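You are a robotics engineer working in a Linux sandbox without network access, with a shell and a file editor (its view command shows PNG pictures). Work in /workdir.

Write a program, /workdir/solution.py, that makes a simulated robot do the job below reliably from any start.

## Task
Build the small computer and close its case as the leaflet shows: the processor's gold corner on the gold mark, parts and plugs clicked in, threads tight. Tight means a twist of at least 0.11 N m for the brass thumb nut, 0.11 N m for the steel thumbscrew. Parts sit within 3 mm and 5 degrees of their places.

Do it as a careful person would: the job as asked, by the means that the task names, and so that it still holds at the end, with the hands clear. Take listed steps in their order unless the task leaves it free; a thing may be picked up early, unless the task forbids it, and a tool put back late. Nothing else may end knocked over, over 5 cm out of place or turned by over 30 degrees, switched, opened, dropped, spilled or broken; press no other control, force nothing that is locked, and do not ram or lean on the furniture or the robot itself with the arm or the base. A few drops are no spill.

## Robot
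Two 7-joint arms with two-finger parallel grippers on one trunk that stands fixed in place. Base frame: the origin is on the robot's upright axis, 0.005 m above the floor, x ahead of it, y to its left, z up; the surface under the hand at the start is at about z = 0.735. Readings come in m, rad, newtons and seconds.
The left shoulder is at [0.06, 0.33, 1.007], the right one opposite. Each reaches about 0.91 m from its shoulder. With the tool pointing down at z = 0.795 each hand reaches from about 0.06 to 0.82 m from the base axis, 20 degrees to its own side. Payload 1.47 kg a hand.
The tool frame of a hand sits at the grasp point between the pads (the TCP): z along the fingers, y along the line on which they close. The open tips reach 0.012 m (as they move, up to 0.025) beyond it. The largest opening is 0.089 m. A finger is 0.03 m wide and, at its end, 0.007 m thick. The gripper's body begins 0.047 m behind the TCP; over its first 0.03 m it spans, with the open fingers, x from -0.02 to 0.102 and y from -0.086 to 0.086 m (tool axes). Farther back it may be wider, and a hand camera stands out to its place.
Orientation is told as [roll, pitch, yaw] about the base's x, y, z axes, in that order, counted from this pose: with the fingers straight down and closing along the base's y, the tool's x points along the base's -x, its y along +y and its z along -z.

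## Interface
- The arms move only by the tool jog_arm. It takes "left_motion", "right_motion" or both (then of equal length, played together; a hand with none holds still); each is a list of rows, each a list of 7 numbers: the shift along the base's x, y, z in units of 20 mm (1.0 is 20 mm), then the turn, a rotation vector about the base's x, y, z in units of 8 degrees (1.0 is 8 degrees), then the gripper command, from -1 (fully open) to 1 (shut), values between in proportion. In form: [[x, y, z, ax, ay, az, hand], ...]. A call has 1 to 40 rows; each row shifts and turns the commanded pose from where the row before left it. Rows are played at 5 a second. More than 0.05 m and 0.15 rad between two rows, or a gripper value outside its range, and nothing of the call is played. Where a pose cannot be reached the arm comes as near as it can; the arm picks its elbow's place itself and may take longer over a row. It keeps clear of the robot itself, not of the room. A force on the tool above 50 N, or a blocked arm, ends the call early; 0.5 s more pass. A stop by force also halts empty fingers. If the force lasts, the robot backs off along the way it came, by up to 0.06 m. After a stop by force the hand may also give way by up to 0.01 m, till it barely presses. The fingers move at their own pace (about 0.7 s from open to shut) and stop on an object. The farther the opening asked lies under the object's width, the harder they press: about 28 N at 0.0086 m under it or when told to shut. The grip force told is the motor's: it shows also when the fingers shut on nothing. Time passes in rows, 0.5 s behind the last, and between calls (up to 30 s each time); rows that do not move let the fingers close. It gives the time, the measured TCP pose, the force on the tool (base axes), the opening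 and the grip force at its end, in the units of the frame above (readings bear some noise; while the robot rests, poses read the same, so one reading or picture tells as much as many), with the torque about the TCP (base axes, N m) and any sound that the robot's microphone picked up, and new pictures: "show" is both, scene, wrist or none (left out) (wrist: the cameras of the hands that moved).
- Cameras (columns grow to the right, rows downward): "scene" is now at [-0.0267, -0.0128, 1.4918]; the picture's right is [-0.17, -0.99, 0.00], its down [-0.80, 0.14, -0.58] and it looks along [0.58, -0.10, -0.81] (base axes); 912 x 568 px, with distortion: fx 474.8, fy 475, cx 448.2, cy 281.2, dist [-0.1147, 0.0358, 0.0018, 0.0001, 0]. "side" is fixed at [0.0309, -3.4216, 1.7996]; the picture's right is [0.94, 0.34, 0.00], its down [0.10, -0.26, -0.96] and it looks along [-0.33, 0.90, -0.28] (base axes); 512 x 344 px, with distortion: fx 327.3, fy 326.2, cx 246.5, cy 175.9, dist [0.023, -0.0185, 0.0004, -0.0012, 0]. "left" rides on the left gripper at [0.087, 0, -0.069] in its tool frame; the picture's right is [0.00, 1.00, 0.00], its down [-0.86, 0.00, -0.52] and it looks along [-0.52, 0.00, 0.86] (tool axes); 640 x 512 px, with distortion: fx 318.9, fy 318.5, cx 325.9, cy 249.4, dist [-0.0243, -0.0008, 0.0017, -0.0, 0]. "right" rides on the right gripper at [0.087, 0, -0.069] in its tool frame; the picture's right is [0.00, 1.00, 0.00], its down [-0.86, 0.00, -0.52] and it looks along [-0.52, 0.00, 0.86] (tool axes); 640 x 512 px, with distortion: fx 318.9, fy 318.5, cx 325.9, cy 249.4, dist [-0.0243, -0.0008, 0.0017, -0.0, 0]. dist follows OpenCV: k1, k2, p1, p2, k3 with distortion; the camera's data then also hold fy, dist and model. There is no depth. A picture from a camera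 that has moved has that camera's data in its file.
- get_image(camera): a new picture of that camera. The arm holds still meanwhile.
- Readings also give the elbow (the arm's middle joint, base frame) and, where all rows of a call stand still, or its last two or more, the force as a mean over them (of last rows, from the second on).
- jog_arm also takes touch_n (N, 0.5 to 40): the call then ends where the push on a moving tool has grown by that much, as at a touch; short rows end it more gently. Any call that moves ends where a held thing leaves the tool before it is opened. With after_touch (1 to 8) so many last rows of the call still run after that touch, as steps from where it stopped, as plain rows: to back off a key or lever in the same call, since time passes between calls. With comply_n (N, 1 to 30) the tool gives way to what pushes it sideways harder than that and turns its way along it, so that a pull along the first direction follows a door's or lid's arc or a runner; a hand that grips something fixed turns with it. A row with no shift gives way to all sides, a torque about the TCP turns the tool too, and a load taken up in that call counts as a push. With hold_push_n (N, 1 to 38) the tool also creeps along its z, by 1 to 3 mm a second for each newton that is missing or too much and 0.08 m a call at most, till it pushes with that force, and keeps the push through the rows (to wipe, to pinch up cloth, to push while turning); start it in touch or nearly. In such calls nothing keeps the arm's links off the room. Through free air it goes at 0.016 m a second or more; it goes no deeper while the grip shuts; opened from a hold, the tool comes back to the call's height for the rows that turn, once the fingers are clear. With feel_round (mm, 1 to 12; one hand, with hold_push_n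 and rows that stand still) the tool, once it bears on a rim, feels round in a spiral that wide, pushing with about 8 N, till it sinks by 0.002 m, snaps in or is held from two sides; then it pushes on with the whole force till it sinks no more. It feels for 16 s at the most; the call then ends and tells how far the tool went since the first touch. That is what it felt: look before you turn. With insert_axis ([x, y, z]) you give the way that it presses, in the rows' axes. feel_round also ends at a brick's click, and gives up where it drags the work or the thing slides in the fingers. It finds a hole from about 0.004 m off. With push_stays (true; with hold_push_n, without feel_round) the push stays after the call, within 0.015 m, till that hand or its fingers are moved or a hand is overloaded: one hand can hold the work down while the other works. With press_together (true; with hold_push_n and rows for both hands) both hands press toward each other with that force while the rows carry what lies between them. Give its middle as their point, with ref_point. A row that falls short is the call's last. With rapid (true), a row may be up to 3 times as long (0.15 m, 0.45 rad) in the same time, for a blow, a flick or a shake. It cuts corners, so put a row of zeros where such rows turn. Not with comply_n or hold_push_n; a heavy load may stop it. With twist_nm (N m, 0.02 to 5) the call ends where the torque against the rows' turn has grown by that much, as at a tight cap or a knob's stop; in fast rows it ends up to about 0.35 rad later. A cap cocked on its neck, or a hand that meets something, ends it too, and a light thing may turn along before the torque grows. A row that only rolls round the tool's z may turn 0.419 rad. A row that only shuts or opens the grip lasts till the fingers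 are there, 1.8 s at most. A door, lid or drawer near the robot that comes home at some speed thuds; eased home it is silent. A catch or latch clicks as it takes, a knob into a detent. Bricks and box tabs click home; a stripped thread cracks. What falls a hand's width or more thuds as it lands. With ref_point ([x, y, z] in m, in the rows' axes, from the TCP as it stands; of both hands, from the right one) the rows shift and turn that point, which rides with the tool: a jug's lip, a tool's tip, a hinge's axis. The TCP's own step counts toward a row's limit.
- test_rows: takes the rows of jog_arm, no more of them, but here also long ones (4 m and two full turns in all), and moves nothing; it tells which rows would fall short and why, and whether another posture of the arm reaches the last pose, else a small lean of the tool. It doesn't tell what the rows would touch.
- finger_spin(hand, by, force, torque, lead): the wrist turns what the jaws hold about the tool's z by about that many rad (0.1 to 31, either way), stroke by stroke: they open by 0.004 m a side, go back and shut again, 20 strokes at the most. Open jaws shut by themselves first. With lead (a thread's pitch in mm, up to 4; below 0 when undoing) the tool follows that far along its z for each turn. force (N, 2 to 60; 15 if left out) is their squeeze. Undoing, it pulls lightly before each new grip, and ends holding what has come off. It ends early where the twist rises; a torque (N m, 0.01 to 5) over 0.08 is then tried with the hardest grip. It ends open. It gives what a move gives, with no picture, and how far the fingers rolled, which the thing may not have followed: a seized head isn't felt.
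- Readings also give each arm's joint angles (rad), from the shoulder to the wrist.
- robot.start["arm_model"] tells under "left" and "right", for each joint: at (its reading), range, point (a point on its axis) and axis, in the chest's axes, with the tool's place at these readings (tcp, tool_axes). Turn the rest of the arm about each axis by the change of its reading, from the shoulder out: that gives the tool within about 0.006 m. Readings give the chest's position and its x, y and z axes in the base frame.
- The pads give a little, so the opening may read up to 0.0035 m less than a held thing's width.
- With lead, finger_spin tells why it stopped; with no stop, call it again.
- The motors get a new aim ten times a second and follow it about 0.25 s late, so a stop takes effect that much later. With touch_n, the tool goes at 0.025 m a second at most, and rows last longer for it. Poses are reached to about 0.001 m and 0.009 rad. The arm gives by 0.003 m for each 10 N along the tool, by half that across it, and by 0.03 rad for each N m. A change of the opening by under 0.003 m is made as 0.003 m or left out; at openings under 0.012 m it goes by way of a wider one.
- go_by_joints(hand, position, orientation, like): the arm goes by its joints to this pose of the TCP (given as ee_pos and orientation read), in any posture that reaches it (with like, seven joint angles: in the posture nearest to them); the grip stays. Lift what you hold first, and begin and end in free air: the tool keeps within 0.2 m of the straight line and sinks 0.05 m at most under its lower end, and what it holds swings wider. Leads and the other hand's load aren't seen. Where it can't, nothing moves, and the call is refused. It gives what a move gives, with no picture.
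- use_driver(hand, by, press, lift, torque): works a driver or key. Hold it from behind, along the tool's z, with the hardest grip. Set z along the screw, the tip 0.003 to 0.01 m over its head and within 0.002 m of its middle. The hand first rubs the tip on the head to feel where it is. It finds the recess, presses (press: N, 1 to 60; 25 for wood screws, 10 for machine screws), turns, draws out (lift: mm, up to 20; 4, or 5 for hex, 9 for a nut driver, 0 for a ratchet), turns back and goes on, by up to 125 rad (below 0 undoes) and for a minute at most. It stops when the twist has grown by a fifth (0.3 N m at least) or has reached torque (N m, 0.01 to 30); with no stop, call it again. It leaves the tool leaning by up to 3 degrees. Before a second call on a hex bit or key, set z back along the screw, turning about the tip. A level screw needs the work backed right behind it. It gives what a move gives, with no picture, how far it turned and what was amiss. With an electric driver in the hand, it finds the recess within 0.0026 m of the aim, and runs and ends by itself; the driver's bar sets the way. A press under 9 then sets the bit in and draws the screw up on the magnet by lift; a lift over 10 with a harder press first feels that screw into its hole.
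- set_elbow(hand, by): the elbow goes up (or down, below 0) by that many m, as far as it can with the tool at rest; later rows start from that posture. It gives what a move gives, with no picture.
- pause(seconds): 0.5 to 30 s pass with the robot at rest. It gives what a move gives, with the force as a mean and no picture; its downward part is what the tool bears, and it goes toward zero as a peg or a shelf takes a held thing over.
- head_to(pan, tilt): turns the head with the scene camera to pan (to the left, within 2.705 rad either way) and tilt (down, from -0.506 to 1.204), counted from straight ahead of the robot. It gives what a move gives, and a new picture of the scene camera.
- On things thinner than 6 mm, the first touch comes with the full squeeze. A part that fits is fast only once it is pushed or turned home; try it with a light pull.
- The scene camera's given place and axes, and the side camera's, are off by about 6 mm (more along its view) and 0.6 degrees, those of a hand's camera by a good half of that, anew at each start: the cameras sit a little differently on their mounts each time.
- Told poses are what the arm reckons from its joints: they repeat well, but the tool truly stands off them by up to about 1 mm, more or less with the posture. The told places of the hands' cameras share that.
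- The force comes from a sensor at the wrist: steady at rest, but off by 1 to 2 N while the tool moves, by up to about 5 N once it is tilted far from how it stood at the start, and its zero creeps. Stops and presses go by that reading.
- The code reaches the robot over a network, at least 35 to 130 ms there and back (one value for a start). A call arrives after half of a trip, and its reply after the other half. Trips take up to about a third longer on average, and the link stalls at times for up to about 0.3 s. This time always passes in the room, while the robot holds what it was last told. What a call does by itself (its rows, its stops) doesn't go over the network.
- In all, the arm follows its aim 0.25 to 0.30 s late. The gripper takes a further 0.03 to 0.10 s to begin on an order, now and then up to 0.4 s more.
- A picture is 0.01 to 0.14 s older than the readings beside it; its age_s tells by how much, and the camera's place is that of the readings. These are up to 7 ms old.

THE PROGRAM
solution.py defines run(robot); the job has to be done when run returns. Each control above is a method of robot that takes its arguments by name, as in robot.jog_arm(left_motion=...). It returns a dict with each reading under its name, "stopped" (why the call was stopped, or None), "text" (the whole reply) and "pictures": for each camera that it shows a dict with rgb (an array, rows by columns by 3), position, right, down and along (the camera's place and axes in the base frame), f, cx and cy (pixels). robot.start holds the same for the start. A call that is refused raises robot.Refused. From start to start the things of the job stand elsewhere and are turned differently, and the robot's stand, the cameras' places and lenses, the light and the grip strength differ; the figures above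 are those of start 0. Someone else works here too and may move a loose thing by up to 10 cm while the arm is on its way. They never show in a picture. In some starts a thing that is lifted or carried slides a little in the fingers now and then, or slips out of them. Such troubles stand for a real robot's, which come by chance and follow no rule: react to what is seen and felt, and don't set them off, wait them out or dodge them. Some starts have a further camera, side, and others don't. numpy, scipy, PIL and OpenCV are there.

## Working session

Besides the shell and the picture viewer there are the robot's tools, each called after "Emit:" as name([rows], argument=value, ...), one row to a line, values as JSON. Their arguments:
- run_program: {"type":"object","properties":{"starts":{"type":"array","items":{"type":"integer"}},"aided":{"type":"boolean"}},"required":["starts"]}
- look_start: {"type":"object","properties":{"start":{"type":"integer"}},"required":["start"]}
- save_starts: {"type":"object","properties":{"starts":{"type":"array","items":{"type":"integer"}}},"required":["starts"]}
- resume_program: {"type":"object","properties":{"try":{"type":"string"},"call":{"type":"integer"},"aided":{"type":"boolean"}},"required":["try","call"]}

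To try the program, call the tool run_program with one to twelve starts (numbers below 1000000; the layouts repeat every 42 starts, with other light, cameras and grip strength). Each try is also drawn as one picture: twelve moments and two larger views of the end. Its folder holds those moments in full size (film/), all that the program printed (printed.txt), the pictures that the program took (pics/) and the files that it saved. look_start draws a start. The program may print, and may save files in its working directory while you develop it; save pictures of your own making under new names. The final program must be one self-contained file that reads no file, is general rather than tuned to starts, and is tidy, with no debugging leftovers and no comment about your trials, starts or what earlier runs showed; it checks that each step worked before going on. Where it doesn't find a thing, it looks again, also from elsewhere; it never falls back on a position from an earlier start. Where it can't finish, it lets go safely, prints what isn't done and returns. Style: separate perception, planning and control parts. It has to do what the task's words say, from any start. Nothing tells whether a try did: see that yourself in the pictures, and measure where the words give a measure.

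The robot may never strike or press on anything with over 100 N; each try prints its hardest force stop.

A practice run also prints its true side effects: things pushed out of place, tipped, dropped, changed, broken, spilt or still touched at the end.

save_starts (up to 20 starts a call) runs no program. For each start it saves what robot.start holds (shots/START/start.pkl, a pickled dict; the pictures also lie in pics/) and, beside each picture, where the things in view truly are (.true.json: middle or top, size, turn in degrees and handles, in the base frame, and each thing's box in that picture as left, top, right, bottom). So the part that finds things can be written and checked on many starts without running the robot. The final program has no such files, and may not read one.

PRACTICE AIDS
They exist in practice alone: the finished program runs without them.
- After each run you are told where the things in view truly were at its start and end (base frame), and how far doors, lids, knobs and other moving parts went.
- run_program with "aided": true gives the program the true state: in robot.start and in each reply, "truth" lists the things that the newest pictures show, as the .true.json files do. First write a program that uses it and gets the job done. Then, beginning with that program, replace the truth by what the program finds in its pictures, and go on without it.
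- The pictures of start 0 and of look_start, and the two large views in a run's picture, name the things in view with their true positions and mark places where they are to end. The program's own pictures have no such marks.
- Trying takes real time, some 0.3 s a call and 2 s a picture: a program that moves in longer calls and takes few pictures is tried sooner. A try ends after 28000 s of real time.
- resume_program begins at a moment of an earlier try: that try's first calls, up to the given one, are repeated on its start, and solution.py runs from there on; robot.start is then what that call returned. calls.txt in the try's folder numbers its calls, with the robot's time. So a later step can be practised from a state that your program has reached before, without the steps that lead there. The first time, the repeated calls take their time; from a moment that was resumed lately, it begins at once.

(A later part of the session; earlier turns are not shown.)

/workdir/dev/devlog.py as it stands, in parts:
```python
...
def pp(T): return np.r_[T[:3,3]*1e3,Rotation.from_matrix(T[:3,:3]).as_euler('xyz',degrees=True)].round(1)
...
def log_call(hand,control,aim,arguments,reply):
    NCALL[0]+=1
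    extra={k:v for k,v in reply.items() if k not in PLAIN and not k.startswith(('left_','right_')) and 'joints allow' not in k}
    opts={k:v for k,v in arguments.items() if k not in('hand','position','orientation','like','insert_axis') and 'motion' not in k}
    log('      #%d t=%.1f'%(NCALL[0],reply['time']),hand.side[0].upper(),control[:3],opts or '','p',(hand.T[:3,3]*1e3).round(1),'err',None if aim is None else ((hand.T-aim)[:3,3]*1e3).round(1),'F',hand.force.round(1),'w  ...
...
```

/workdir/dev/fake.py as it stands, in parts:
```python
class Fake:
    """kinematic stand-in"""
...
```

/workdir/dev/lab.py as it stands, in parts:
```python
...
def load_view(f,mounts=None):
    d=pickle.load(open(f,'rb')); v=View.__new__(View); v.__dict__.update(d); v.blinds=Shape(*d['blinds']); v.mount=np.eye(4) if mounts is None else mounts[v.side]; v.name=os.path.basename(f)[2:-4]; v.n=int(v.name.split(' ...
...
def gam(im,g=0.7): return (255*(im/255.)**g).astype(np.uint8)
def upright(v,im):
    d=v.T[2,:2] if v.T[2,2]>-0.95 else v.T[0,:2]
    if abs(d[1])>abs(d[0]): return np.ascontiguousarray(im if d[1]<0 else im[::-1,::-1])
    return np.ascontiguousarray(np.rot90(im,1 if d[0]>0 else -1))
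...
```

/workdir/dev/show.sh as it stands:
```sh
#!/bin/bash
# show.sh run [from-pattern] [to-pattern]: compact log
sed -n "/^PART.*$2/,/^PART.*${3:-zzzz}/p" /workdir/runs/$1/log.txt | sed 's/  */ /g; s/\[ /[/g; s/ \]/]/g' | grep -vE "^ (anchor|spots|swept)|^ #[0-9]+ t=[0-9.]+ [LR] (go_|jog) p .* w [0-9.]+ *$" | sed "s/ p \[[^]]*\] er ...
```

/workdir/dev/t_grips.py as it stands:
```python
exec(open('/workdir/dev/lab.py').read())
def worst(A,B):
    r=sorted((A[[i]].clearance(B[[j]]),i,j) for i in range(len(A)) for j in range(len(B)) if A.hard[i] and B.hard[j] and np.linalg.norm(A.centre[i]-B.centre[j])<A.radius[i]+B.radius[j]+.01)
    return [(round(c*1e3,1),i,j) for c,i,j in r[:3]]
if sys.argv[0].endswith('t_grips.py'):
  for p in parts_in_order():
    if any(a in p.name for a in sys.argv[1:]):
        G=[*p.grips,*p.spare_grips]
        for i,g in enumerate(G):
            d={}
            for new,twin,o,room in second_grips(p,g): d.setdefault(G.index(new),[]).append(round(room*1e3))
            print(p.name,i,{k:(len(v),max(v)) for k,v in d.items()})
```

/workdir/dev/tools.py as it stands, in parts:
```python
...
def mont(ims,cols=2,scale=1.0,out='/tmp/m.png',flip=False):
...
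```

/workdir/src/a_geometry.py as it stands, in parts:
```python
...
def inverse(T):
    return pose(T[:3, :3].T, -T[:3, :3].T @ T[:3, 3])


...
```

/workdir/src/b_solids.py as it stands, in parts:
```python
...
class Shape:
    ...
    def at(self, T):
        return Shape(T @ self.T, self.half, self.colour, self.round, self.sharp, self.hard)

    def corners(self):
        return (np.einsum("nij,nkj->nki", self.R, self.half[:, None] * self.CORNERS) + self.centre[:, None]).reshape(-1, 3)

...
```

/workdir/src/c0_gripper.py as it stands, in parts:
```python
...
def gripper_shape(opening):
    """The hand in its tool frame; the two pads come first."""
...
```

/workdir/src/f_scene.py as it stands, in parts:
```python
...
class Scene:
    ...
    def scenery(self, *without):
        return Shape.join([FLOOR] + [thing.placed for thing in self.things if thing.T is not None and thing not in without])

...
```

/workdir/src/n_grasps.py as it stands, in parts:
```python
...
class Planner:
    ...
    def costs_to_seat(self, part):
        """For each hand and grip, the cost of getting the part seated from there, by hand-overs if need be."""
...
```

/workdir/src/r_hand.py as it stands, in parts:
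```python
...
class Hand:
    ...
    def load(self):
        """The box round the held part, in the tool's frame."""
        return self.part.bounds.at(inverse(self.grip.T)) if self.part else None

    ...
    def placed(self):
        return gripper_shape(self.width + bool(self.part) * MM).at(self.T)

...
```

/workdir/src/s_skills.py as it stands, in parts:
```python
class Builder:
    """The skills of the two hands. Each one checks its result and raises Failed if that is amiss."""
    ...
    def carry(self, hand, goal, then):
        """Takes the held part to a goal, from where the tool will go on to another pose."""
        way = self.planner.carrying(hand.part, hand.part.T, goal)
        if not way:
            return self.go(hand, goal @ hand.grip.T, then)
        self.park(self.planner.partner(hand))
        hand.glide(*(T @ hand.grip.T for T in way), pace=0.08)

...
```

```bash
cd /workdir && for r in 011_start0 011_start1; do grep -E "^PART|anchor" runs/$r/log.txt | sed 's/  */ /g; s/cpu.*//' | awk '/PART/{printf "\n%s:",$0;next}{printf " | %s %s",$2,$3}' | grep "|"; done; echo; grep -A28 "spun" runs/011_start0/log.txt | sed -n '1,30p' | cut -c1-200 | grep -vE "^(left_|right_|chest|head)"; python3 dev/fits.py 011_start0 front-thumb size=260 cols=5 pad=30
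```

```text
PART processor : | 0.6 1829 | 0.66 1337 | 0.62 1864 | 0.68 1482
PART cooler : | 0.58 1556 | 0.69 1514 | 0.63 1707 | 0.68 1570
PART rear thumb nut : | 0.53 1561 | 0.64 1481 | 0.68 1545 | 0.65 1503
PART front thumb nut : | 0.64 1451 | 0.63 1483 | 0.63 1411 | 0.64 1473 | 0.16 1318 | 0.19 1535
PART heat sink : | 0.17 884 | 0.14 813
PART left memory module : | 0.17 1455 | 0.21 1240
PART sound card : | 0.2 832 | 0.18 1221
PART network card : | 0.17 353 | 0.12 758
PART case fan : | 0.2 807 | 0.21 887
PART rear disk : | 0.18 1061 | 0.21 1134
PART hood : | 0.0 0 | 0.19 514
PART processor : | 0.64 1694 | 0.7 1452 | 0.64 1815 | 0.69 1623
PART cooler : | 0.63 1452 | 0.66 1579 | 0.65 1590 | 0.69 1548
PART heat sink : | 0.64 870 | 0.39 897 | 0.68 1228 | 0.39 883
PART left memory module : | 0.59 1431 | 0.68 1379 | 0.56 1396 | 0.68 1360 | 0.57 1412 | 0.65 1384
PART right memory module : | 0.54 1258 | 0.64 1318 | 0.53 1295 | 0.62 1235
PART sound card : | 0.46 850 | 0.59 1027 | 0.57 1081 | 0.58 1041
PART network card : | 0.54 470 | 0.65 653 | 0.56 840 | 0.66 648
PART case fan : | 0.61 784 | 0.65 872 | 0.65 938 | 0.63 983
PART data plug : | 0.13 1335 | 0.16 1179
PART rear disk : | 0.09 1012 | 0.05 819
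PART hood : | 0.0 0 | 0.2 503

  spun [  -0.99    1.8     6.12   -0.55    2.8  -130.03] time: 331.9
fingers rolled: 17.977
strokes: 7
      #131 t=401.8 L fin {'by': 31, 'lead': 0.7, 'torque': 0.16} p [603.1 -17.3 833.1] err None F [-0.2  0.  -0.1] w 26.4  {'fingers rolled': 19.024, 'strokes': 7}
  spun [  -1.4     1.71    4.83   -0.97    3.27 -140.62] time: 401.8
```

View /tmp/m.png

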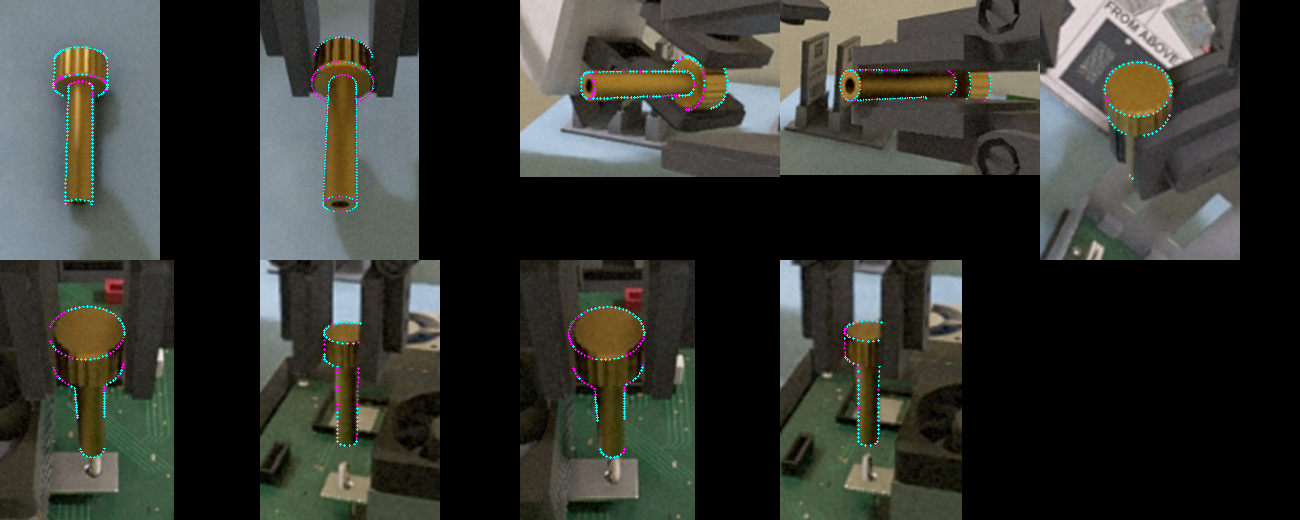

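```bash
cd /workdir; sed -i "s/if k not in PLAIN and not k.startswith(('left_','right_'))/if k not in PLAIN and not k.startswith(('left_','right_','stopped'))/" dev/devlog.py; W=230 dev/show.sh 011_start1 "rear thumb" "power plug" | sed "s/{'stopped in.*//" | head -120
```

```text
PART rear thumb nut cpu 48
FAILED rear thumb nut the fingers have no room to take it
PART front thumb nut cpu 50
FAILED front thumb nut the fingers have no room to take it
PART clock cell cpu 53
 pick left 0 cost 0.06 open 21.4 [351.6 -16.4 781. -180. -0. 80.4]
 follow clock cell near 0.59 far 0.95 c 0.84 n 14 moved [1.37 -1.92 0.24 -0.01 -0.04 -0.74]
search clock cell (0.09 s0.41 c0.37 n27 [395. -48.]) (0.00 s0.00 c0.00 n0 [561. -378.])
search clock cell (0.12 s0.64 c0.07 n40 [464. 136.]) (0.04 s0.33 c0.64 n11 [387. 112.])
FAILED clock cell it was not found
PART heat sink cpu 59
 pick left 1 cost 0.16 open 50.2 [450.5 124.4 774.1 -178. 2.3 -83.2]
 follow heat sink near 0.71 far 0.77 c 0.50 n 483 moved [0.31 -0.42 2.23 -2.11 0.02 -0.06]
 #133 L jog {'touch_n': 6} F [0.4 -0.4 0.] w 50.1 
 seat cost 0.03 open 50.2 [479.3 30.9 791.1 180. -0.1 170.4]
 follow heat sink near 0.53 far 0.42 c 0.53 n 872 moved [0.93 0.22 2.28 0.51 -0.64 0.82]
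 over seat [0.84 -0.94 9.13 0.41 0.55 -0.71]
 #145 L jog {'touch_n': 3} F [0.4 -1.4 0.6] w 32.1 TOUCH 
 touched [-0.23 0.75 1.84 0.25 -0.02 -0.31]
 #146 L jog {'hold_push_n': 38} F [-12.3 8.1 36.8] w 32.1 {'heard': 'snap'}
 pressed [-2.66 0.65 -5.97 0.29 0.67 -0.09]
 #147 L jog {'hold_push_n': 1} F [3.5 -3.4 0.8] w 32.1 
 follow heat sink near 0.50 far 0.53 c 0.58 n 766 moved [-2.13 0.16 2.4 0.48 0.75 0.44]
 RESULT heat sink [-0.38 0.76 -3.58 0.06 -0.15 0.36]
PART left memory module cpu 64
 pick left 1 cost 0.66 open 25.0 [658.8 215.9 789.3 -180. 0. -19.9]
 follow left memory module near 0.64 far 0.71 c 0.62 n 114 moved [-4.77 3.96 -3.5 -0.06 -0.8 -0.23]
 pick left 1 cost 0.82 open 19.4 [653.7 219.9 785.8 -179.8 -0.8 -20.2]
 follow left memory module near 0.67 far 0.70 c 0.62 n 118 moved [0.28 -0.1 -0.12 0.02 0. 0.03]
 #167 L jog {'touch_n': 6} F [0.8 -0.5 0.4] w 18.9 
 seat cost 0.67 open 15.2 [514. -104.8 801.2 -180. 0.2 -9.6]
 follow left memory module near 0.54 far 0.65 c 0.48 n 279 moved [4.63 -1.04 -3.77 0.94 -0.49 0.59]
 over seat [5.18 2.09 28.34 0.81 0.3 -0.29]
 follow left memory module near 0.67 far 0.69 c 0.49 n 273 moved [-0.18 -0.41 0.15 -0.18 -0.01 0.02]
 over seat [-0.55 1.22 24.68 -0.05 0.13 0.2]
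 #183 L jog {'touch_n': 3} F [0.5 -0.2 1.3] w 6.9 TOUCH 
 touched [0.14 0.63 14.57 -0.05 0.3 0.03]
 #184 L jog {'hold_push_n': 38} F [-8.7 10.7 30.2] w 6.9 {'heard': 'snap'}
 pressed [3.76 0.74 -9.58 -0.04 -0.39 -0.2]
 #185 L jog {'hold_push_n': 1} F [6. -2.6 0.8] w 6.9 
 follow left memory module near 0.62 far 0.77 c 0.43 n 236 moved [2.95 -0.95 8.38 0.24 0.62 0.4]
 RESULT left memory module [6.62 0.44 -1.19 0.09 0.26 0.2]
PART right memory module cpu 72
 pick left 1 cost 1.40 open 25.0 [671.8 251.6 789.3 -180. 0. -19.9]
 follow right memory module near 0.74 far 0.74 c 0.61 n 118 moved [-0.42 2.72 0.02 -0.06 -0.08 -0.11]
 #200 L jog {'touch_n': 6} F [0.9 -0.5 0.5] w 24.9 
 seat cost 1.42 open 12.4 [509.7 -128.4 800.8 -180. -0. -9.6]
 follow right memory module near 0.71 far 0.72 c 0.49 n 275 moved [0.01 -0.69 -0.76 0.87 -0.11 0.01]
 over seat [0.11 1.12 24.78 1.03 0.02 0.12]
 #211 L jog {'touch_n': 3} F [-1.7 -0.3 0.4] w 6.3 TOUCH 
 touched [-0.59 -0.99 16.07 -0.29 0.25 0.]
 #212 L jog {'hold_push_n': 38} F [-9.9 10.8 30.2] w 6.9 {'heard': 'snap'}
 pressed [3.36 -0.17 -7.93 -0.23 -0.44 0.11]
 #213 L jog {'hold_push_n': 1} F [4.2 -3.5 -0.7] w 6.9 
 follow right memory module near 0.62 far 0.78 c 0.44 n 241 moved [-4.36 1.41 6.3 0.26 0.25 -0.46]
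 RESULT right memory module [-1.35 0.65 -1.73 -0.13 -0.21 -0.35]
PART sound card cpu 81
 pick left 1 cost 0.05 open 19.8 [628. 136.6 818. -180. 0. -19.9]
 follow sound card near 0.64 far 0.65 c 0.51 n 124 moved [-0.39 -1.55 -0.16 0.34 -0.26 -0.32]
 #225 L jog {'touch_n': 6} F [0.5 -0.5 0.3] w 20.1 
 seat cost 0.10 open 19.8 [594. -7.8 829.9 -180. 0.1 -9.6]
 follow sound card near 0.63 far 0.71 c 0.52 n 260 moved [-0.16 -0. -0.86 1.14 0.21 -0.04]
 over seat [-0.11 0.99 16.33 1.18 -0.33 0.16]
 #237 L jog {'touch_n': 3} F [0.7 -0.4 -0.4] w 1.5 TOUCH 
 touched [-0.3 -0.04 5.41 -0.08 0.07 0.11]
 #238 L jog {'hold_push_n': 38} F [-19.4 11.8 37.5] w 1.5 {'heard': 'snap'}
 pressed [0.51 -0.88 -1.28 -0.08 -0.22 0.05]
 #239 L jog {'hold_push_n': 1} F [-2. -0.1 -0.1] w 1.5 
 follow sound card near 0.69 far 0.71 c 0.45 n 287 moved [-0.1 0.59 0.3 0.23 -0.43 -0.13]
 RESULT sound card [0.27 0.15 -1.03 0.33 -0.77 -0.08]
PART network card cpu 92
 pick left 1 cost 0.05 open 19.8 [643.7 179.9 818. -180. 0. -19.9]
 follow network card near 0.64 far 0.58 c 0.53 n 109 moved [-0.54 -1.6 0.07 0.1 -0.85 -0.18]
 #251 L jog {'touch_n': 6} F [0.4 -0.6 0.5] w 20.1 
 seat cost 0.10 open 19.8 [601.2 31.5 829.5 -180. 0.1 -9.6]
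 follow network card near 0.58 far 0.60 c 0.26 n 277 moved [1.84 -0.42 0.51 0.99 -0.74 0.03]
 over seat [0.87 1.71 15.14 1.21 0.77 -0.25]
 #264 L jog {'touch_n': 3} F [0.7 -0.8 0.8] w 1.5 TOUCH 
 touched [0.06 0.38 -0.03 -0.05 -0.14 -0.2]
 #265 L jog {'hold_push_n': 38} F [-18.3 9.9 39.4] w 1.5 {'heard': 'snap'}
 pressed [1.76 -0.37 -1.91 -0.11 -0.43 -0.03]
 #266 L jog {'hold_push_n': 1} F [3.1 -0.7 -0.1] w 1.5 
 follow network card near 0.68 far 0.68 c 0.21 n 288 moved [-1.88 0.04 1.12 0.15 0.88 0.12]
 RESULT network card [-1.12 -0.26 -0.78 -0.05 0.35 0.09]
PART case fan cpu 98
 pick left 2 cost 3.96 open 78.2 [375.9 147.9 773.2 -180. 0. -120.7]
 follow case fan near 0.92 far 0.92 c 0.60 n 614 moved [0.52 0.05 -0.27 -0.09 -0.02 -0.12]
 #279 L jog {'touch_n': 6} F [0.8 -0.6 0.2] w 78.9 
 follow case fan near 0.79 far 0.79 c 0.64 n 841 moved [-0.21 -0.12 0.39 -0.15 -0.12 0.25]
 hand over 1 cost 3.92 + 0.77 [490.3 112.9 859.5 179.7 -47.6 -54.6] [520. 70.6 868.8 -179.8 -47.6 124.8]
REFUSED left go_by_joints [0.69 -0.29 -0.37 2.71 -0.46 0.17 -0.71] {'hand': array('left', dtype='<U4'), 'position': array([0.49, 0.11, 0.86]), 'orientation': array([0.01, 0.83, 2.19]), 'like': array([0.53, 0.35, -0.51, 2.47, -1.27
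 follow case fan near 0.83 far 0.83 c 0.77 n 598 moved [-1.41 0.04 0.76 0.12 0.09 0.14]
 #290 R jog {'touch_n': 6} F [1. 0.9 3.3] w 77.7 
 seat cost 1.19 open 68.4 [605.5 -94. 855.1 -180. -4.8 -9.6]
 follow case fan near 0.69 far 0.69 c 0.70 n 766 moved [-0.64 -0.53 0.46 -0.08 0.21 -0.17]
 over seat [-0.57 0.44 33.9 0.01 -0.25 0.18]
 #302 R jog {'touch_n': 3} F [-0.1 0.5 0.3] w 60.0 TOUCH 
 touched [0.7 0.01 24.1 -0.1 -0.25 0.18]
 #303 R jog {'hold_push_n': 38} F [-11. -7.1 29.3] w 60.0 {'heard': 'snap'}
 pressed [4.4 -0.1 -3.68 0.01 -1.22 -0.1]
 #304 R jog {'hold_push_n': 1} F [6. 1.9 -1.7] w 60.0 
 #306 R jog F [-0.4 0.7 0.5] w 68.7 {'heard': 'pop'}
 follow case fan near 0.31 far 0.69 c 0.80 n 263 moved [-2.34 0.49 7.32 0.31 0.81 0.37]
 RESULT case fan [1.59 0.07 3.29 0.3 -0.2 0.33]
PART data plug cpu 110
 pick right 2 cost 8.00 open 19.7 [496.4 -265.1 813.2 -180. -0. 80.4]
 follow data plug near 0.80 far 0.82 c 0.82 n 110 moved [-3.96 0.92 0.24 -0.27 0.03 -1.69]
 pick right 2 cost 6.21 open 24.1 [492. -264. 813.5 180. 0.3 78.7]
 follow data plug near 0.84 far 0.84 c 0.85 n 113 moved [-0.09 0.24 0.24 -0.18 0.01 -0.2]
 #324 R jog {'touch_n': 6} F [-0.1 0.3 1.] w 24.3 
 follow data plug near 0.78 far 0.79 c 0.77 n 150 moved [-0.68 -0.92 0.12 -0.01 -0.56 0.38]
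 hand over 1 cost 4.30 + 0.00 [481.5 -235.4 828.9 179.8 -35.7 80.8] [488.5 -188.6 834.6 125. 0. -9.6]
 follow data plug near 0.65 far 0.70 c 0.59 n 71 moved [-0.36 -2.5 -1.43 -0.18 -0.52 -2.12]
 #336 L jog {'touch_n': 6} F [0.1 0.4 1.3] w 26.1 
 seat cost 0.64 open 16.0 [450. -145.7 801.3 -180. -0. -9.6]
 follow data plug near 0.00 far 0.00 c 0.00 n 0 moved [-0. 0. -0. 0. -0. -0.]
FAILED data plug it is not in the fingers
 #351 L jog F [-0.1 -0.9 -1.5] w 19.2 {'heard': 'thud'}
PART power plug cpu 116
```

```bash
cd /workdir && sed -n '/#301 /,/PART data/p' runs/011_start1/log.txt | sed 's/  */ /g' | cut -c1-170 | head -14; grep -E "^PART|anchor" runs/011_start1/log.txt | sed 's/  */ /g; s/cpu.*//; s/anchor//' | tr -d '\n' | sed 's/PART/\n/g' | cut -c1-330 | grep "\["; python3 dev/fits.py 011_start1 heat-sink left-memory size=320 cols=4 pad=14
```

```text
 #301 t=540.8 R jog p [606.1 -94.4 883.5] err [-0.1 0.2 0. ] F [-0.1 0.1 0.3] w 60.0 
 #302 t=542.6 R jog {'touch_n': 3} p [606.6 -94.6 879.5] err [ 0.4 0. 27. ] F [-0.1 0.5 0.3] w 60.0 stopped in row 6 (right hand): TOUCH {'stopped in row 6 (right hand)':
 touched [ 0.7 0.01 24.1 -0.1 -0.25 0.18]
 #303 t=545.3 R jog {'hold_push_n': 38} p [609.1 -95.2 851.5] err [ 2.5 -0.6 -28. ] F [-11. -7.1 29.3] w 60.0 {'heard': 'snap'}
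 pressed [ 4.4 -0.1 -3.68 0.01 -1.22 -0.1 ]
 #304 t=547.0 R jog {'hold_push_n': 1} p [609.3 -95.4 851.2] err [ 0.2 -0.2 -0.3] F [ 6. 1.9 -1.7] w 60.0 
 #305 t=548.5 R jog p [608.8 -99. 849.7] err [-0.5 -3.6 -1.5] F [-2.6 -4.4 0.9] w 68.1 
 #306 t=549.9 R jog p [606. -94.3 891.1] err [-3.3 1.1 -0.1] F [-0.4 0.7 0.5] w 68.7 {'heard': 'pop'}
 anchor 0.65 938 [ 0.68 0.64 0.86 -0.07 -0.05 0.35]
 anchor 0.63 983 [-0.67 0.7 0.73 -0.06 0.13 0.3 ]
 follow case fan near 0.31 far 0.69 c 0.80 n 263 moved [-2.34 0.49 7.32 0.31 0.81 0.37]
 RESULT case fan [ 1.59 0.07 3.29 0.3 -0.2 0.33]
 #309 t=553.6 L go_ p [ 495.2 255.4 1083.6] err [-0.5 -0.4 -0.2] F [-0.1 -1. 0.5] w 0.0 
 #310 t=555.6 L go_ p [ 400. 339.9 1129.5] err [ 0. -0.1 -0.5] F [ 0.8 -0.7 -0.2] w 0.0 
 processor   0.64 1694 [ 0.04 -0.2 0.49 0.01 -0.04 -0.11]  0.7 1452 [-0.54 -1.56 -0.67 0.01 0.15 -0. ]  0.64 1815 [ 0.25 0.13 0.67 0.07 -0.09 -0.07]  0.69 1623 [-0.53 -1.52 -0.63 -0.01 0.14 -0.01]
 cooler   0.63 1452 [ 0.27 -0.15 0.48 0.08 0. -0.03]  0.66 1579 [-1.03 -0.43 0.48 -0.04 0.22 0.07]  0.65 1590 [ 0.31 -0.06 0.23 0.09 -0.1 -0.05]  0.69 1548 [-1.09 -0.51 0.42 -0.04 0.21 0.08]
 heat sink   0.64 870 [ 1.63 -0.67 0.45 0.03 -0.11 -0.05]  0.39 897 [ 1.3 -0.99 -0.44 -0.07 0.17 -0.02]  0.68 1228 [ 1.69 -0.57 0.43 0.04 -0.03 -0.04]  0.39 883 [ 1.4 -0.92 -0.6 -0.01 0.17 -0.01]
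 left memory module   0.59 1431 [ 0.31 -0.23 0.6 -0.06 0.09 -0.06]  0.68 1379 [-0.34 -1.2 -0.07 0.04 0.13 -0.01]  0.56 1396 [ 0.03 -0.15 0.61 0.07 -0.02 -0.02]  0.68 1360 [-0.3 -1.3 -0.1 0.05 0.13 -0.01]  0.57 1412 [ 0.21 -0.39 0.37 0.02 -0. -0.06]  0.65 1384 [-0.29 -1.26 -0.13 0.02 0.13 -0.02]
 right memory module   0.54 1258 [ 0.53 -0.19 0.65 -0. 0.01 -0.04]  0.64 1318 [ 0.39 0.08 0.99 -0.19 0.01 0.03]  0.53 1295 [-0.57 -0.4 -0.27 0.05 -0.3 0.12]  0.62 1235 [ 0.47 0.12 1.09 -0.14 -0. 0.03]
 sound card   0.46 850 [ 0.54 1.26 1.17 0.22 0.11 -0.08]  0.59 1027 [-0.89 -1.33 -0.04 0.02 0.24 0.04]  0.57 1081 [ 0.58 -0.14 0.69 0.01 -0.14 -0.04]  0.58 1041 [-0.85 -1.3 -0.01 0.02 0.19 0.05]
 network card   0.54 470 [ 0.84 0.3 0.38 -0.02 -0.16 0.02]  0.65 653 [-0.35 -1.78 0.24 0.04 0.16 -0.01]  0.56 840 [ 0.93 0.16 0.62 -0.06 -0.18 0.04]  0.66 648 [-0.32 -1.74 0.24 0.04 0.19 0.01]
 case fan   0.61 784 [ 0.08 -0.24 0.67 -0.06 0.16 -0.03]  0.65 872 [ 1.79 0. 0.84 -0.03 -0.05 0.07]  0.65 938 [ 0.68 0.64 0.86 -0.07 -0.05 0.35]  0.63 983 [-0.67 0.7 0.73 -0.06 0.13 0.3 ]
 data plug   0.13 1335 [-0.52 -0.36 -2.26 -0.2 -0.11 -0.31]  0.16 1179 [-1.19 2.38 -1.79 -0.18 0.05 0.14]
 rear disk   0.09 1012 [-1.86 0.28 -0.72 0.01 -0.07 -0.12]  0.05 819 [0.25 0.66 0.58 0.02 0.07 0.01]
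 hood   0.0 0 [0. 0. 0. 0. 0. 0.]  0.2 503 [ 2.17 -1.26 1.39 -0.03 0.06 0.07]
```

View /tmp/m.png

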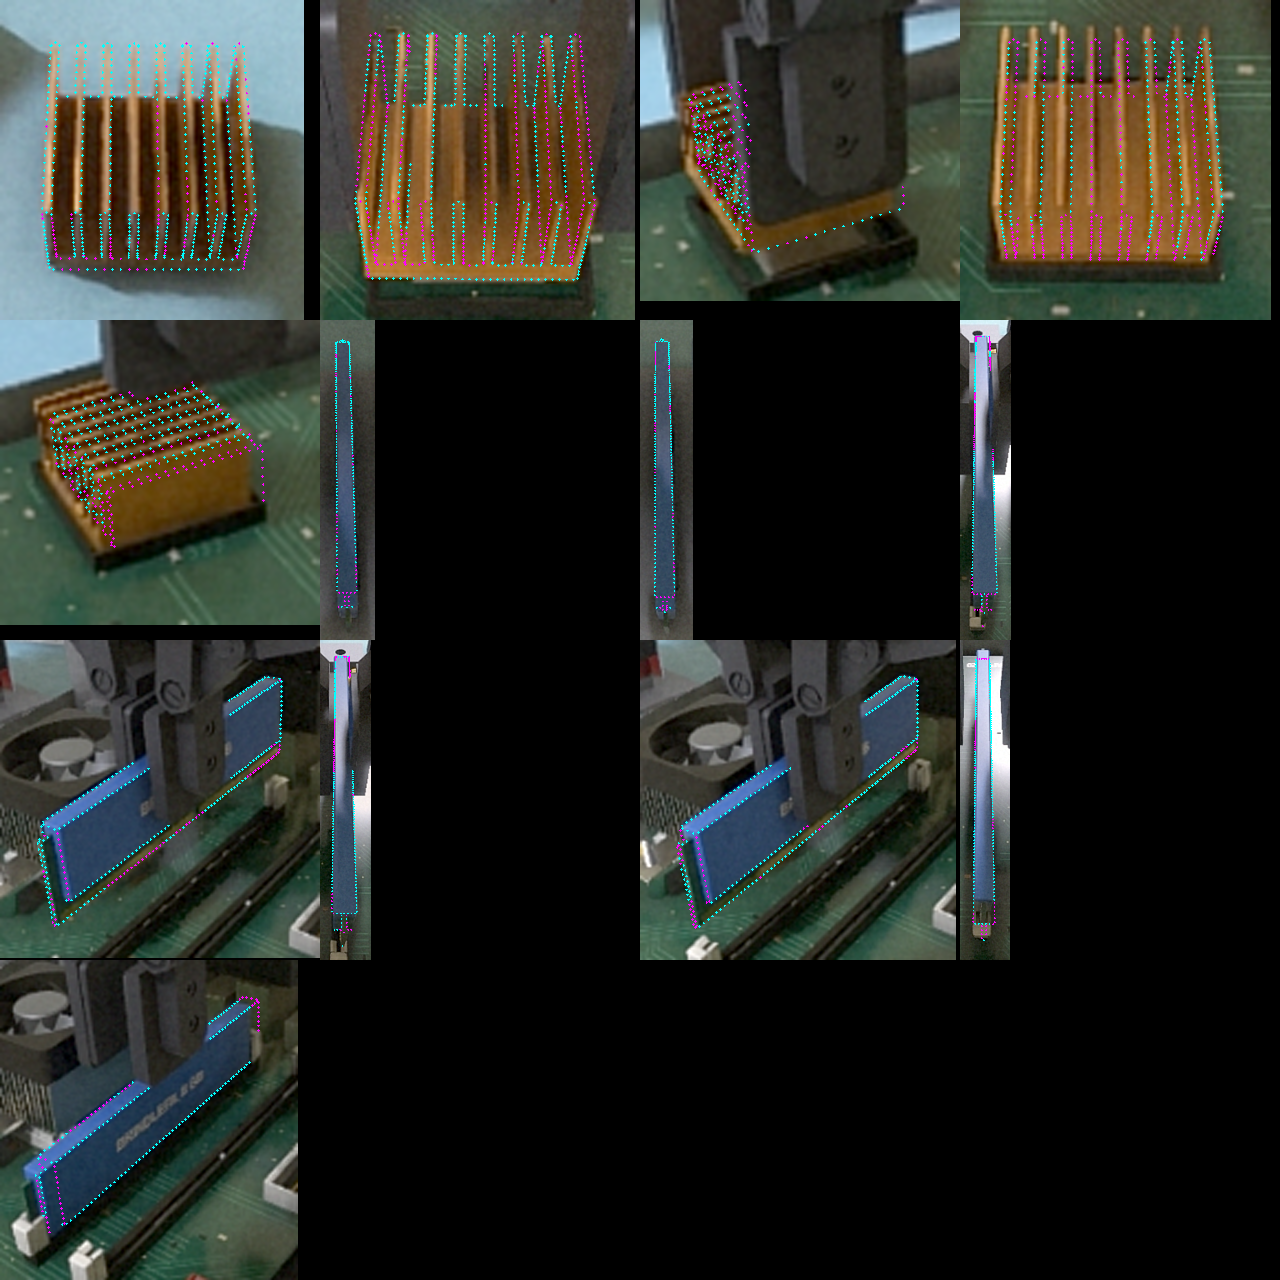

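```bash
cd /workdir
sed -n '/#324 /,/PART power/p' runs/011_start1/log.txt | sed 's/  */ /g' | cut -c1-130 | grep "#"; cat > dev/views.py <<'E'
# views.py run n1 n2 ... [cols=] [w=]: saved views, upright
exec(open('/workdir/dev/lab.py').read())
o=dict(cols=3,w=420); o.update({a.split('=')[0]:int(a.split('=')[1]) for a in sys.argv if '=' in a}); ims=[]
for a in sys.argv[1:]:
    if 'start' in a: run=a
    elif '=' not in a:
        for f in sorted(glob.glob(f'runs/{run}/v_{int(a):03d}_*' if a.isdigit() else f'runs/{run}/v_*{a}*')):
            v=load_view(f); im=upright(v,cv2.resize(gam(v.rgb[:,:,::-1]),None,fx=o['w']/640,fy=o['w']/640,interpolation=cv2.INTER_AREA)); cv2.putText(im,v.name[:9],(3,14),0,.5,(0,255,255)); ims.append(im)
mont(ims,o['cols'],1)
E
python3 dev/views.py 011_start1 data-plug
```

```text
 #324 t=572.8 R jog {'touch_n': 6} p [ 491.8 -263.3 813. ] err [-0. 0.4 -0.8] F [-0.1 0.3 1. ] w 24.3 
 #325 t=573.8 R jog p [ 491.8 -263.3 813.2] err [-0. 0.4 -0.6] F [-0.2 0.3 1. ] w 15.9 
 #326 t=575.1 R jog p [ 491.5 -263.4 823.7] err [-0.3 0.3 -0.1] F [-0.1 0.3 0.4] w 15.9 
 #328 t=577.4 R jog p [ 481.9 -235.4 829.1] err [ 0.4 -0. 0.2] F [1.6 0.2 1.8] w 15.9 
 #329 t=578.6 L jog p [ 400.2 339.8 1129.6] err [ 0.2 -0.2 -0.4] F [ 0.4 -0.4 -0.1] w 26.1 
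 #330 t=580.9 L go_ p [510.3 120.8 935.9] err [-0.3 -0.1 -0.5] F [ 0.9 -0.9 0.2] w 26.1 
 #331 t=582.5 L go_ p [504.2 -99.7 967.9] err [ 0.1 0.2 -0.1] F [ 1. -0.7 0. ] w 26.1 
 #332 t=583.5 L go_ p [ 503.6 -100.4 897.5] err [-0.5 -0.5 -0.6] F [ 1.4 -1.3 -0.4] w 26.1 
 #333 t=584.8 L jog p [ 494. -160.5 854.6] err [ 0.2 -0. -0.4] F [ 1.3 -1. 0. ] w 26.1 
 #335 t=585.9 L jog p [ 492.6 -173.2 845.5] err [-0.2 0.4 -0.5] F [ 1.4 -0.8 0.2] w 26.1 
 #336 t=587.9 L jog {'touch_n': 6} p [ 489.4 -190.6 833.3] err [ 0.2 0.7 -0.1] F [0.1 0.4 1.3] w 26.1 
 #337 t=589.2 L jog p [ 490.1 -190.8 834. ] err [0.9 0.5 0.6] F [2.9 0. 2.2] w 8.7 
 #338 t=590.3 R jog p [ 481.6 -235.4 828.8] err [ 0.1 -0. -0.1] F [ 0.8 -0.6 1.7] w 27.9 
 #339 t=591.7 R jog p [ 470.9 -299.2 918.6] err [ 0.1 -0.5 0.4] F [1.1 0.5 2.5] w 27.9 
 #340 t=594.3 R go_ p [ 676.1 -521.9 1162.5] err [ 0.2 -0.1 -0.5] F [3.4 1.3 2.3] w 27.9 
 #341 t=596.7 R go_ p [ 399.3 -429.3 1130. ] err [-0.7 0.7 0. ] F [-0.4 -0.1 0.2] w 27.9 
 #342 t=599.3 L jog p [ 450.1 -158.4 826.8] err [ 0.1 -12.7 10.6] F [ 5.1 -18.8 3.1] w 8.7 
 #343 t=600.6 R jog p [ 399.7 -430.6 1130.2] err [-0.3 -0.6 0.2] F [-0.4 0.3 0.6] w 0.0 
 #344 t=606.9 R go_ p [ 517. -454.8 1300.7] err [-0. -0.8 -0.5] F [4.5 1.4 3.4] w 0.0 
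 #345 t=609.4 R go_ p [ 276. -261. 1024.9] err [-0.3 -0.7 -0.6] F [1.5 0.5 2.1] w 0.0 
 #346 t=610.6 R go_ p [ 325.9 -232. 942.9] err [ 0.1 -0.3 -0.5] F [1.4 0.4 2.2] w 0.0 
 #350 t=612.4 L jog p [ 449.6 -148. 819.7] err [-0.4 -2.3 3.5] F [ 1.3 -4.7 0.3] w 19.2 
 #351 t=613.7 L jog p [ 448.9 -145.6 866.7] err [-1.1 0.1 0.5] F [-0.1 -0.9 -1.5] w 19.2 {'heard': 'thud'}
```

View /tmp/m.png

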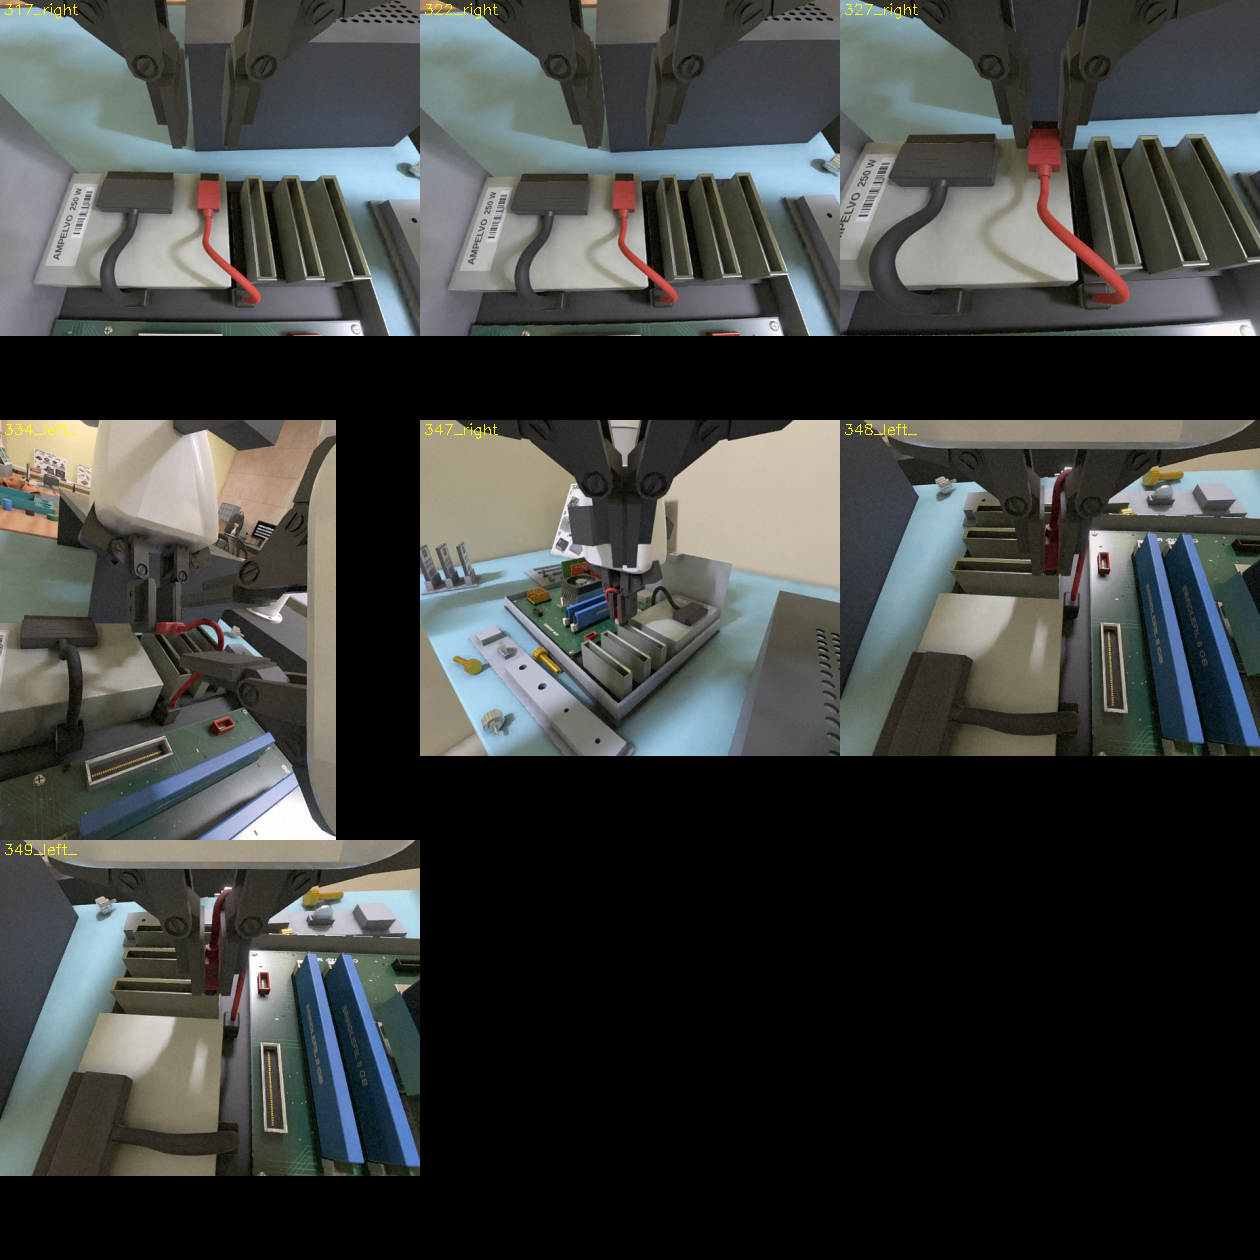

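```bash
cd /workdir
cat > dev/t_room.py <<'E'
# t_room.py run name : why a part has no stance
exec(open('/workdir/dev/t_grips.py').read()); exec(open('/workdir/dev/fake.py').read())
run=sys.argv[1]; R=Fake(int(run.split('start')[1])); B=Builder(R); S=B.scene; F=pickle.load(open(f'/workdir/runs/{run}/found.pkl','rb'))
for t,T in zip(S.things,F): t.T=T
for p in S.parts:
    if any(a in p.name for a in sys.argv[2:]):
        names=['floor']+[t.name for t in S.things if t is not p and t.T is not None for _ in range(len(t.shape))]; sc=S.scenery(p)
        print(p.name,pp(inverse(S.case.T)@p.T),'tilt',np.degrees(np.arccos(p.T[2,2])).round(1),'low',((p.placed.corners()[:,2].min()-S.level)*1e3).round(1))
        costs=B.planner.costs_to_seat(p); G=(*p.grips,*p.spare_grips); print([round(c,1) for c in costs.values()])
        for gi,g in list(enumerate(G))[::2]:
          for tw_ in p.twins:
            T=p.T@tw_@g.T
            if T[2,2]<-.3:
                w=worst(gripper_shape(g.width+.005).at(T),sc)
                print(' ',gi,'z',T[2,2].round(2),[(c,i,names[j]) for c,i,j in w[:2]])
    p.T=S.case.T@p.seat
E
python3 dev/t_room.py 011_start1 nut
```

```text
rear thumb nut [-226.1  103.2    1.9   -0.8   84.   -77.3] tilt 84.0 low -3.0
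[0.0, 0.0, 3.0, 3.0, 3.0, 3.0, 5.6, 5.6, 5.7, 5.7, 5.7, 5.7, 5.7, 5.7, 0.3, 0.3, 2.8, 2.8, 2.8, 2.8, 5.9, 5.9, 5.9, 5.9, 5.9, 5.9, 5.9, 5.9]
  2 z -0.99 [(-1.0, 0, 'bench'), (-1.0, 1, 'bench')]
  2 z -0.86 [(-7.2, 1, 'bench'), (-4.1, 3, 'bench')]
  2 z -0.5 [(-12.5, 3, 'bench'), (-10.9, 1, 'bench')]
  2 z -0.5 [(-19.1, 11, 'case'), (-18.9, 6, 'bench')]
  2 z -0.86 [(-7.2, 0, 'bench'), (-4.4, 2, 'bench')]
  4 z -1.0 [(-0.9, 0, 'bench'), (-0.9, 1, 'bench')]
  4 z -0.87 [(-6.9, 1, 'bench'), (-4.6, 3, 'bench')]
  4 z -0.51 [(-11.3, 1, 'bench'), (-10.7, 3, 'bench')]
  4 z -0.51 [(-19.3, 6, 'bench'), (-19.0, 11, 'case')]
  4 z -0.87 [(-6.9, 0, 'bench'), (-4.8, 2, 'bench')]
  6 z -0.99 [(-2.9, 0, 'tray'), (0.8, 0, 'bench')]
  6 z -0.86 [(-7.6, 1, 'bench'), (-4.8, 3, 'bench')]
  6 z -0.5 [(-14.1, 3, 'bench'), (-12.5, 1, 'bench')]
  6 z -0.5 [(-19.2, 6, 'bench'), (-17.2, 11, 'case')]
  6 z -0.86 [(-8.8, 2, 'tray'), (-7.7, 0, 'bench')]
  8 z -0.99 [(-0.8, 1, 'bench'), (4.5, 3, 'bench')]
  8 z -0.86 [(-8.1, 1, 'bench'), (-7.4, 0, 'bench')]
  8 z -0.5 [(-16.4, 0, 'bench'), (-14.3, 1, 'bench')]
  8 z -0.5 [(-29.9, 13, 'bench'), (-22.2, 14, 'case')]
  8 z -0.86 [(-2.8, 1, 'bench'), (2.0, 13, 'case')]
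  10 z -0.99 [(-0.8, 1, 'bench'), (1.6, 0, 'tray')]
  10 z -0.86 [(-8.1, 1, 'bench'), (-1.9, 0, 'bench')]
  10 z -0.5 [(-13.3, 1, 'bench'), (-6.9, 0, 'bench')]
  10 z -0.5 [(-31.7, 14, 'case'), (-26.7, 14, 'bench')]
  10 z -0.86 [(-8.3, 1, 'bench'), (-2.1, 0, 'tray')]
  12 z -0.99 [(-0.8, 1, 'bench'), (1.1, 1, 'tray')]
  12 z -0.86 [(-2.8, 1, 'bench'), (3.5, 0, 'bench')]
  12 z -0.5 [(-3.8, 1, 'bench'), (2.5, 0, 'bench')]
  12 z -0.5 [(-36.2, 14, 'bench'), (-35.2, 14, 'case')]
  12 z -0.86 [(-13.8, 1, 'bench'), (-11.3, 0, 'tray')]
front thumb nut [-143.8  -27.1    4.     0.6   87.3   92.2] tilt 87.3 low -3.2
[0.0, 0.0, 2.9, 2.9, 2.9, 2.9, 5.6, 5.6, 5.7, 5.7, 5.7, 5.7, 5.7, 5.7, 0.1, 0.1, 2.8, 2.8, 2.8, 2.8, 5.7, 5.7, 5.8, 5.8, 5.8, 5.8, 5.8, 5.8]
  2 z -1.0 [(-2.2, 0, 'tray'), (-1.2, 2, 'tray')]
  2 z -0.86 [(-5.3, 1, 'bench'), (-4.4, 3, 'case')]
  2 z -0.5 [(-21.9, 10, 'case'), (-20.2, 10, 'case')]
  2 z -0.5 [(-17.3, 6, 'bench'), (-13.9, 0, 'tray')]
  2 z -0.87 [(-9.5, 2, 'tray'), (-6.8, 2, 'tray')]
  4 z -1.0 [(-1.8, 0, 'tray'), (-0.8, 2, 'tray')]
  4 z -0.86 [(-5.9, 1, 'bench'), (-4.9, 3, 'case')]
  4 z -0.5 [(-26.6, 10, 'case'), (-21.2, 10, 'case')]
  4 z -0.5 [(-17.5, 6, 'bench'), (-14.6, 10, 'right thumbscrew')]
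  4 z -0.86 [(-9.5, 2, 'tray'), (-7.2, 2, 'tray')]
  6 z -1.0 [(-6.9, 2, 'tray'), (-3.1, 0, 'tray')]
  6 z -0.86 [(-7.7, 3, 'case'), (-7.7, 1, 'bench')]
  6 z -0.5 [(-41.4, 11, 'cooler'), (-36.0, 11, 'cooler')]
  6 z -0.5 [(-19.6, 6, 'bench'), (-14.6, 2, 'bench')]
  6 z -0.87 [(-9.2, 2, 'tray'), (-8.3, 0, 'tray')]
  8 z -1.0 [(-0.4, 1, 'case'), (1.3, 0, 'case')]
  8 z -0.86 [(-11.2, 1, 'bench'), (-11.1, 1, 'case')]
  8 z -0.5 [(-27.8, 11, 'cooler'), (-27.5, 11, 'cooler')]
  8 z -0.5 [(-6.4, 1, 'tray'), (-1.2, 1, 'bench')]
  8 z -0.87 [(-0.2, 1, 'bench'), (2.7, 0, 'bench')]
  10 z -1.0 [(-2.0, 1, 'tray'), (0.8, 0, 'tray')]
  10 z -0.86 [(-5.7, 1, 'bench'), (-2.8, 0, 'bench')]
  10 z -0.5 [(-27.4, 11, 'cooler'), (-22.0, 11, 'cooler')]
  10 z -0.5 [(-17.4, 1, 'tray'), (-10.7, 1, 'bench')]
  10 z -0.87 [(-5.7, 1, 'bench'), (-5.5, 1, 'tray')]
  12 z -1.0 [(-7.4, 1, 'tray'), (-2.0, 1, 'tray')]
  12 z -0.86 [(-3.6, 1, 'tray'), (-0.2, 1, 'bench')]
  12 z -0.5 [(-23.4, 11, 'cooler'), (-11.0, 11, 'cooler')]
  12 z -0.5 [(-20.7, 1, 'tray'), (-20.7, 1, 'tray')]
  12 z -0.87 [(-16.5, 1, 'tray'), (-15.0, 1, 'tray')]
```

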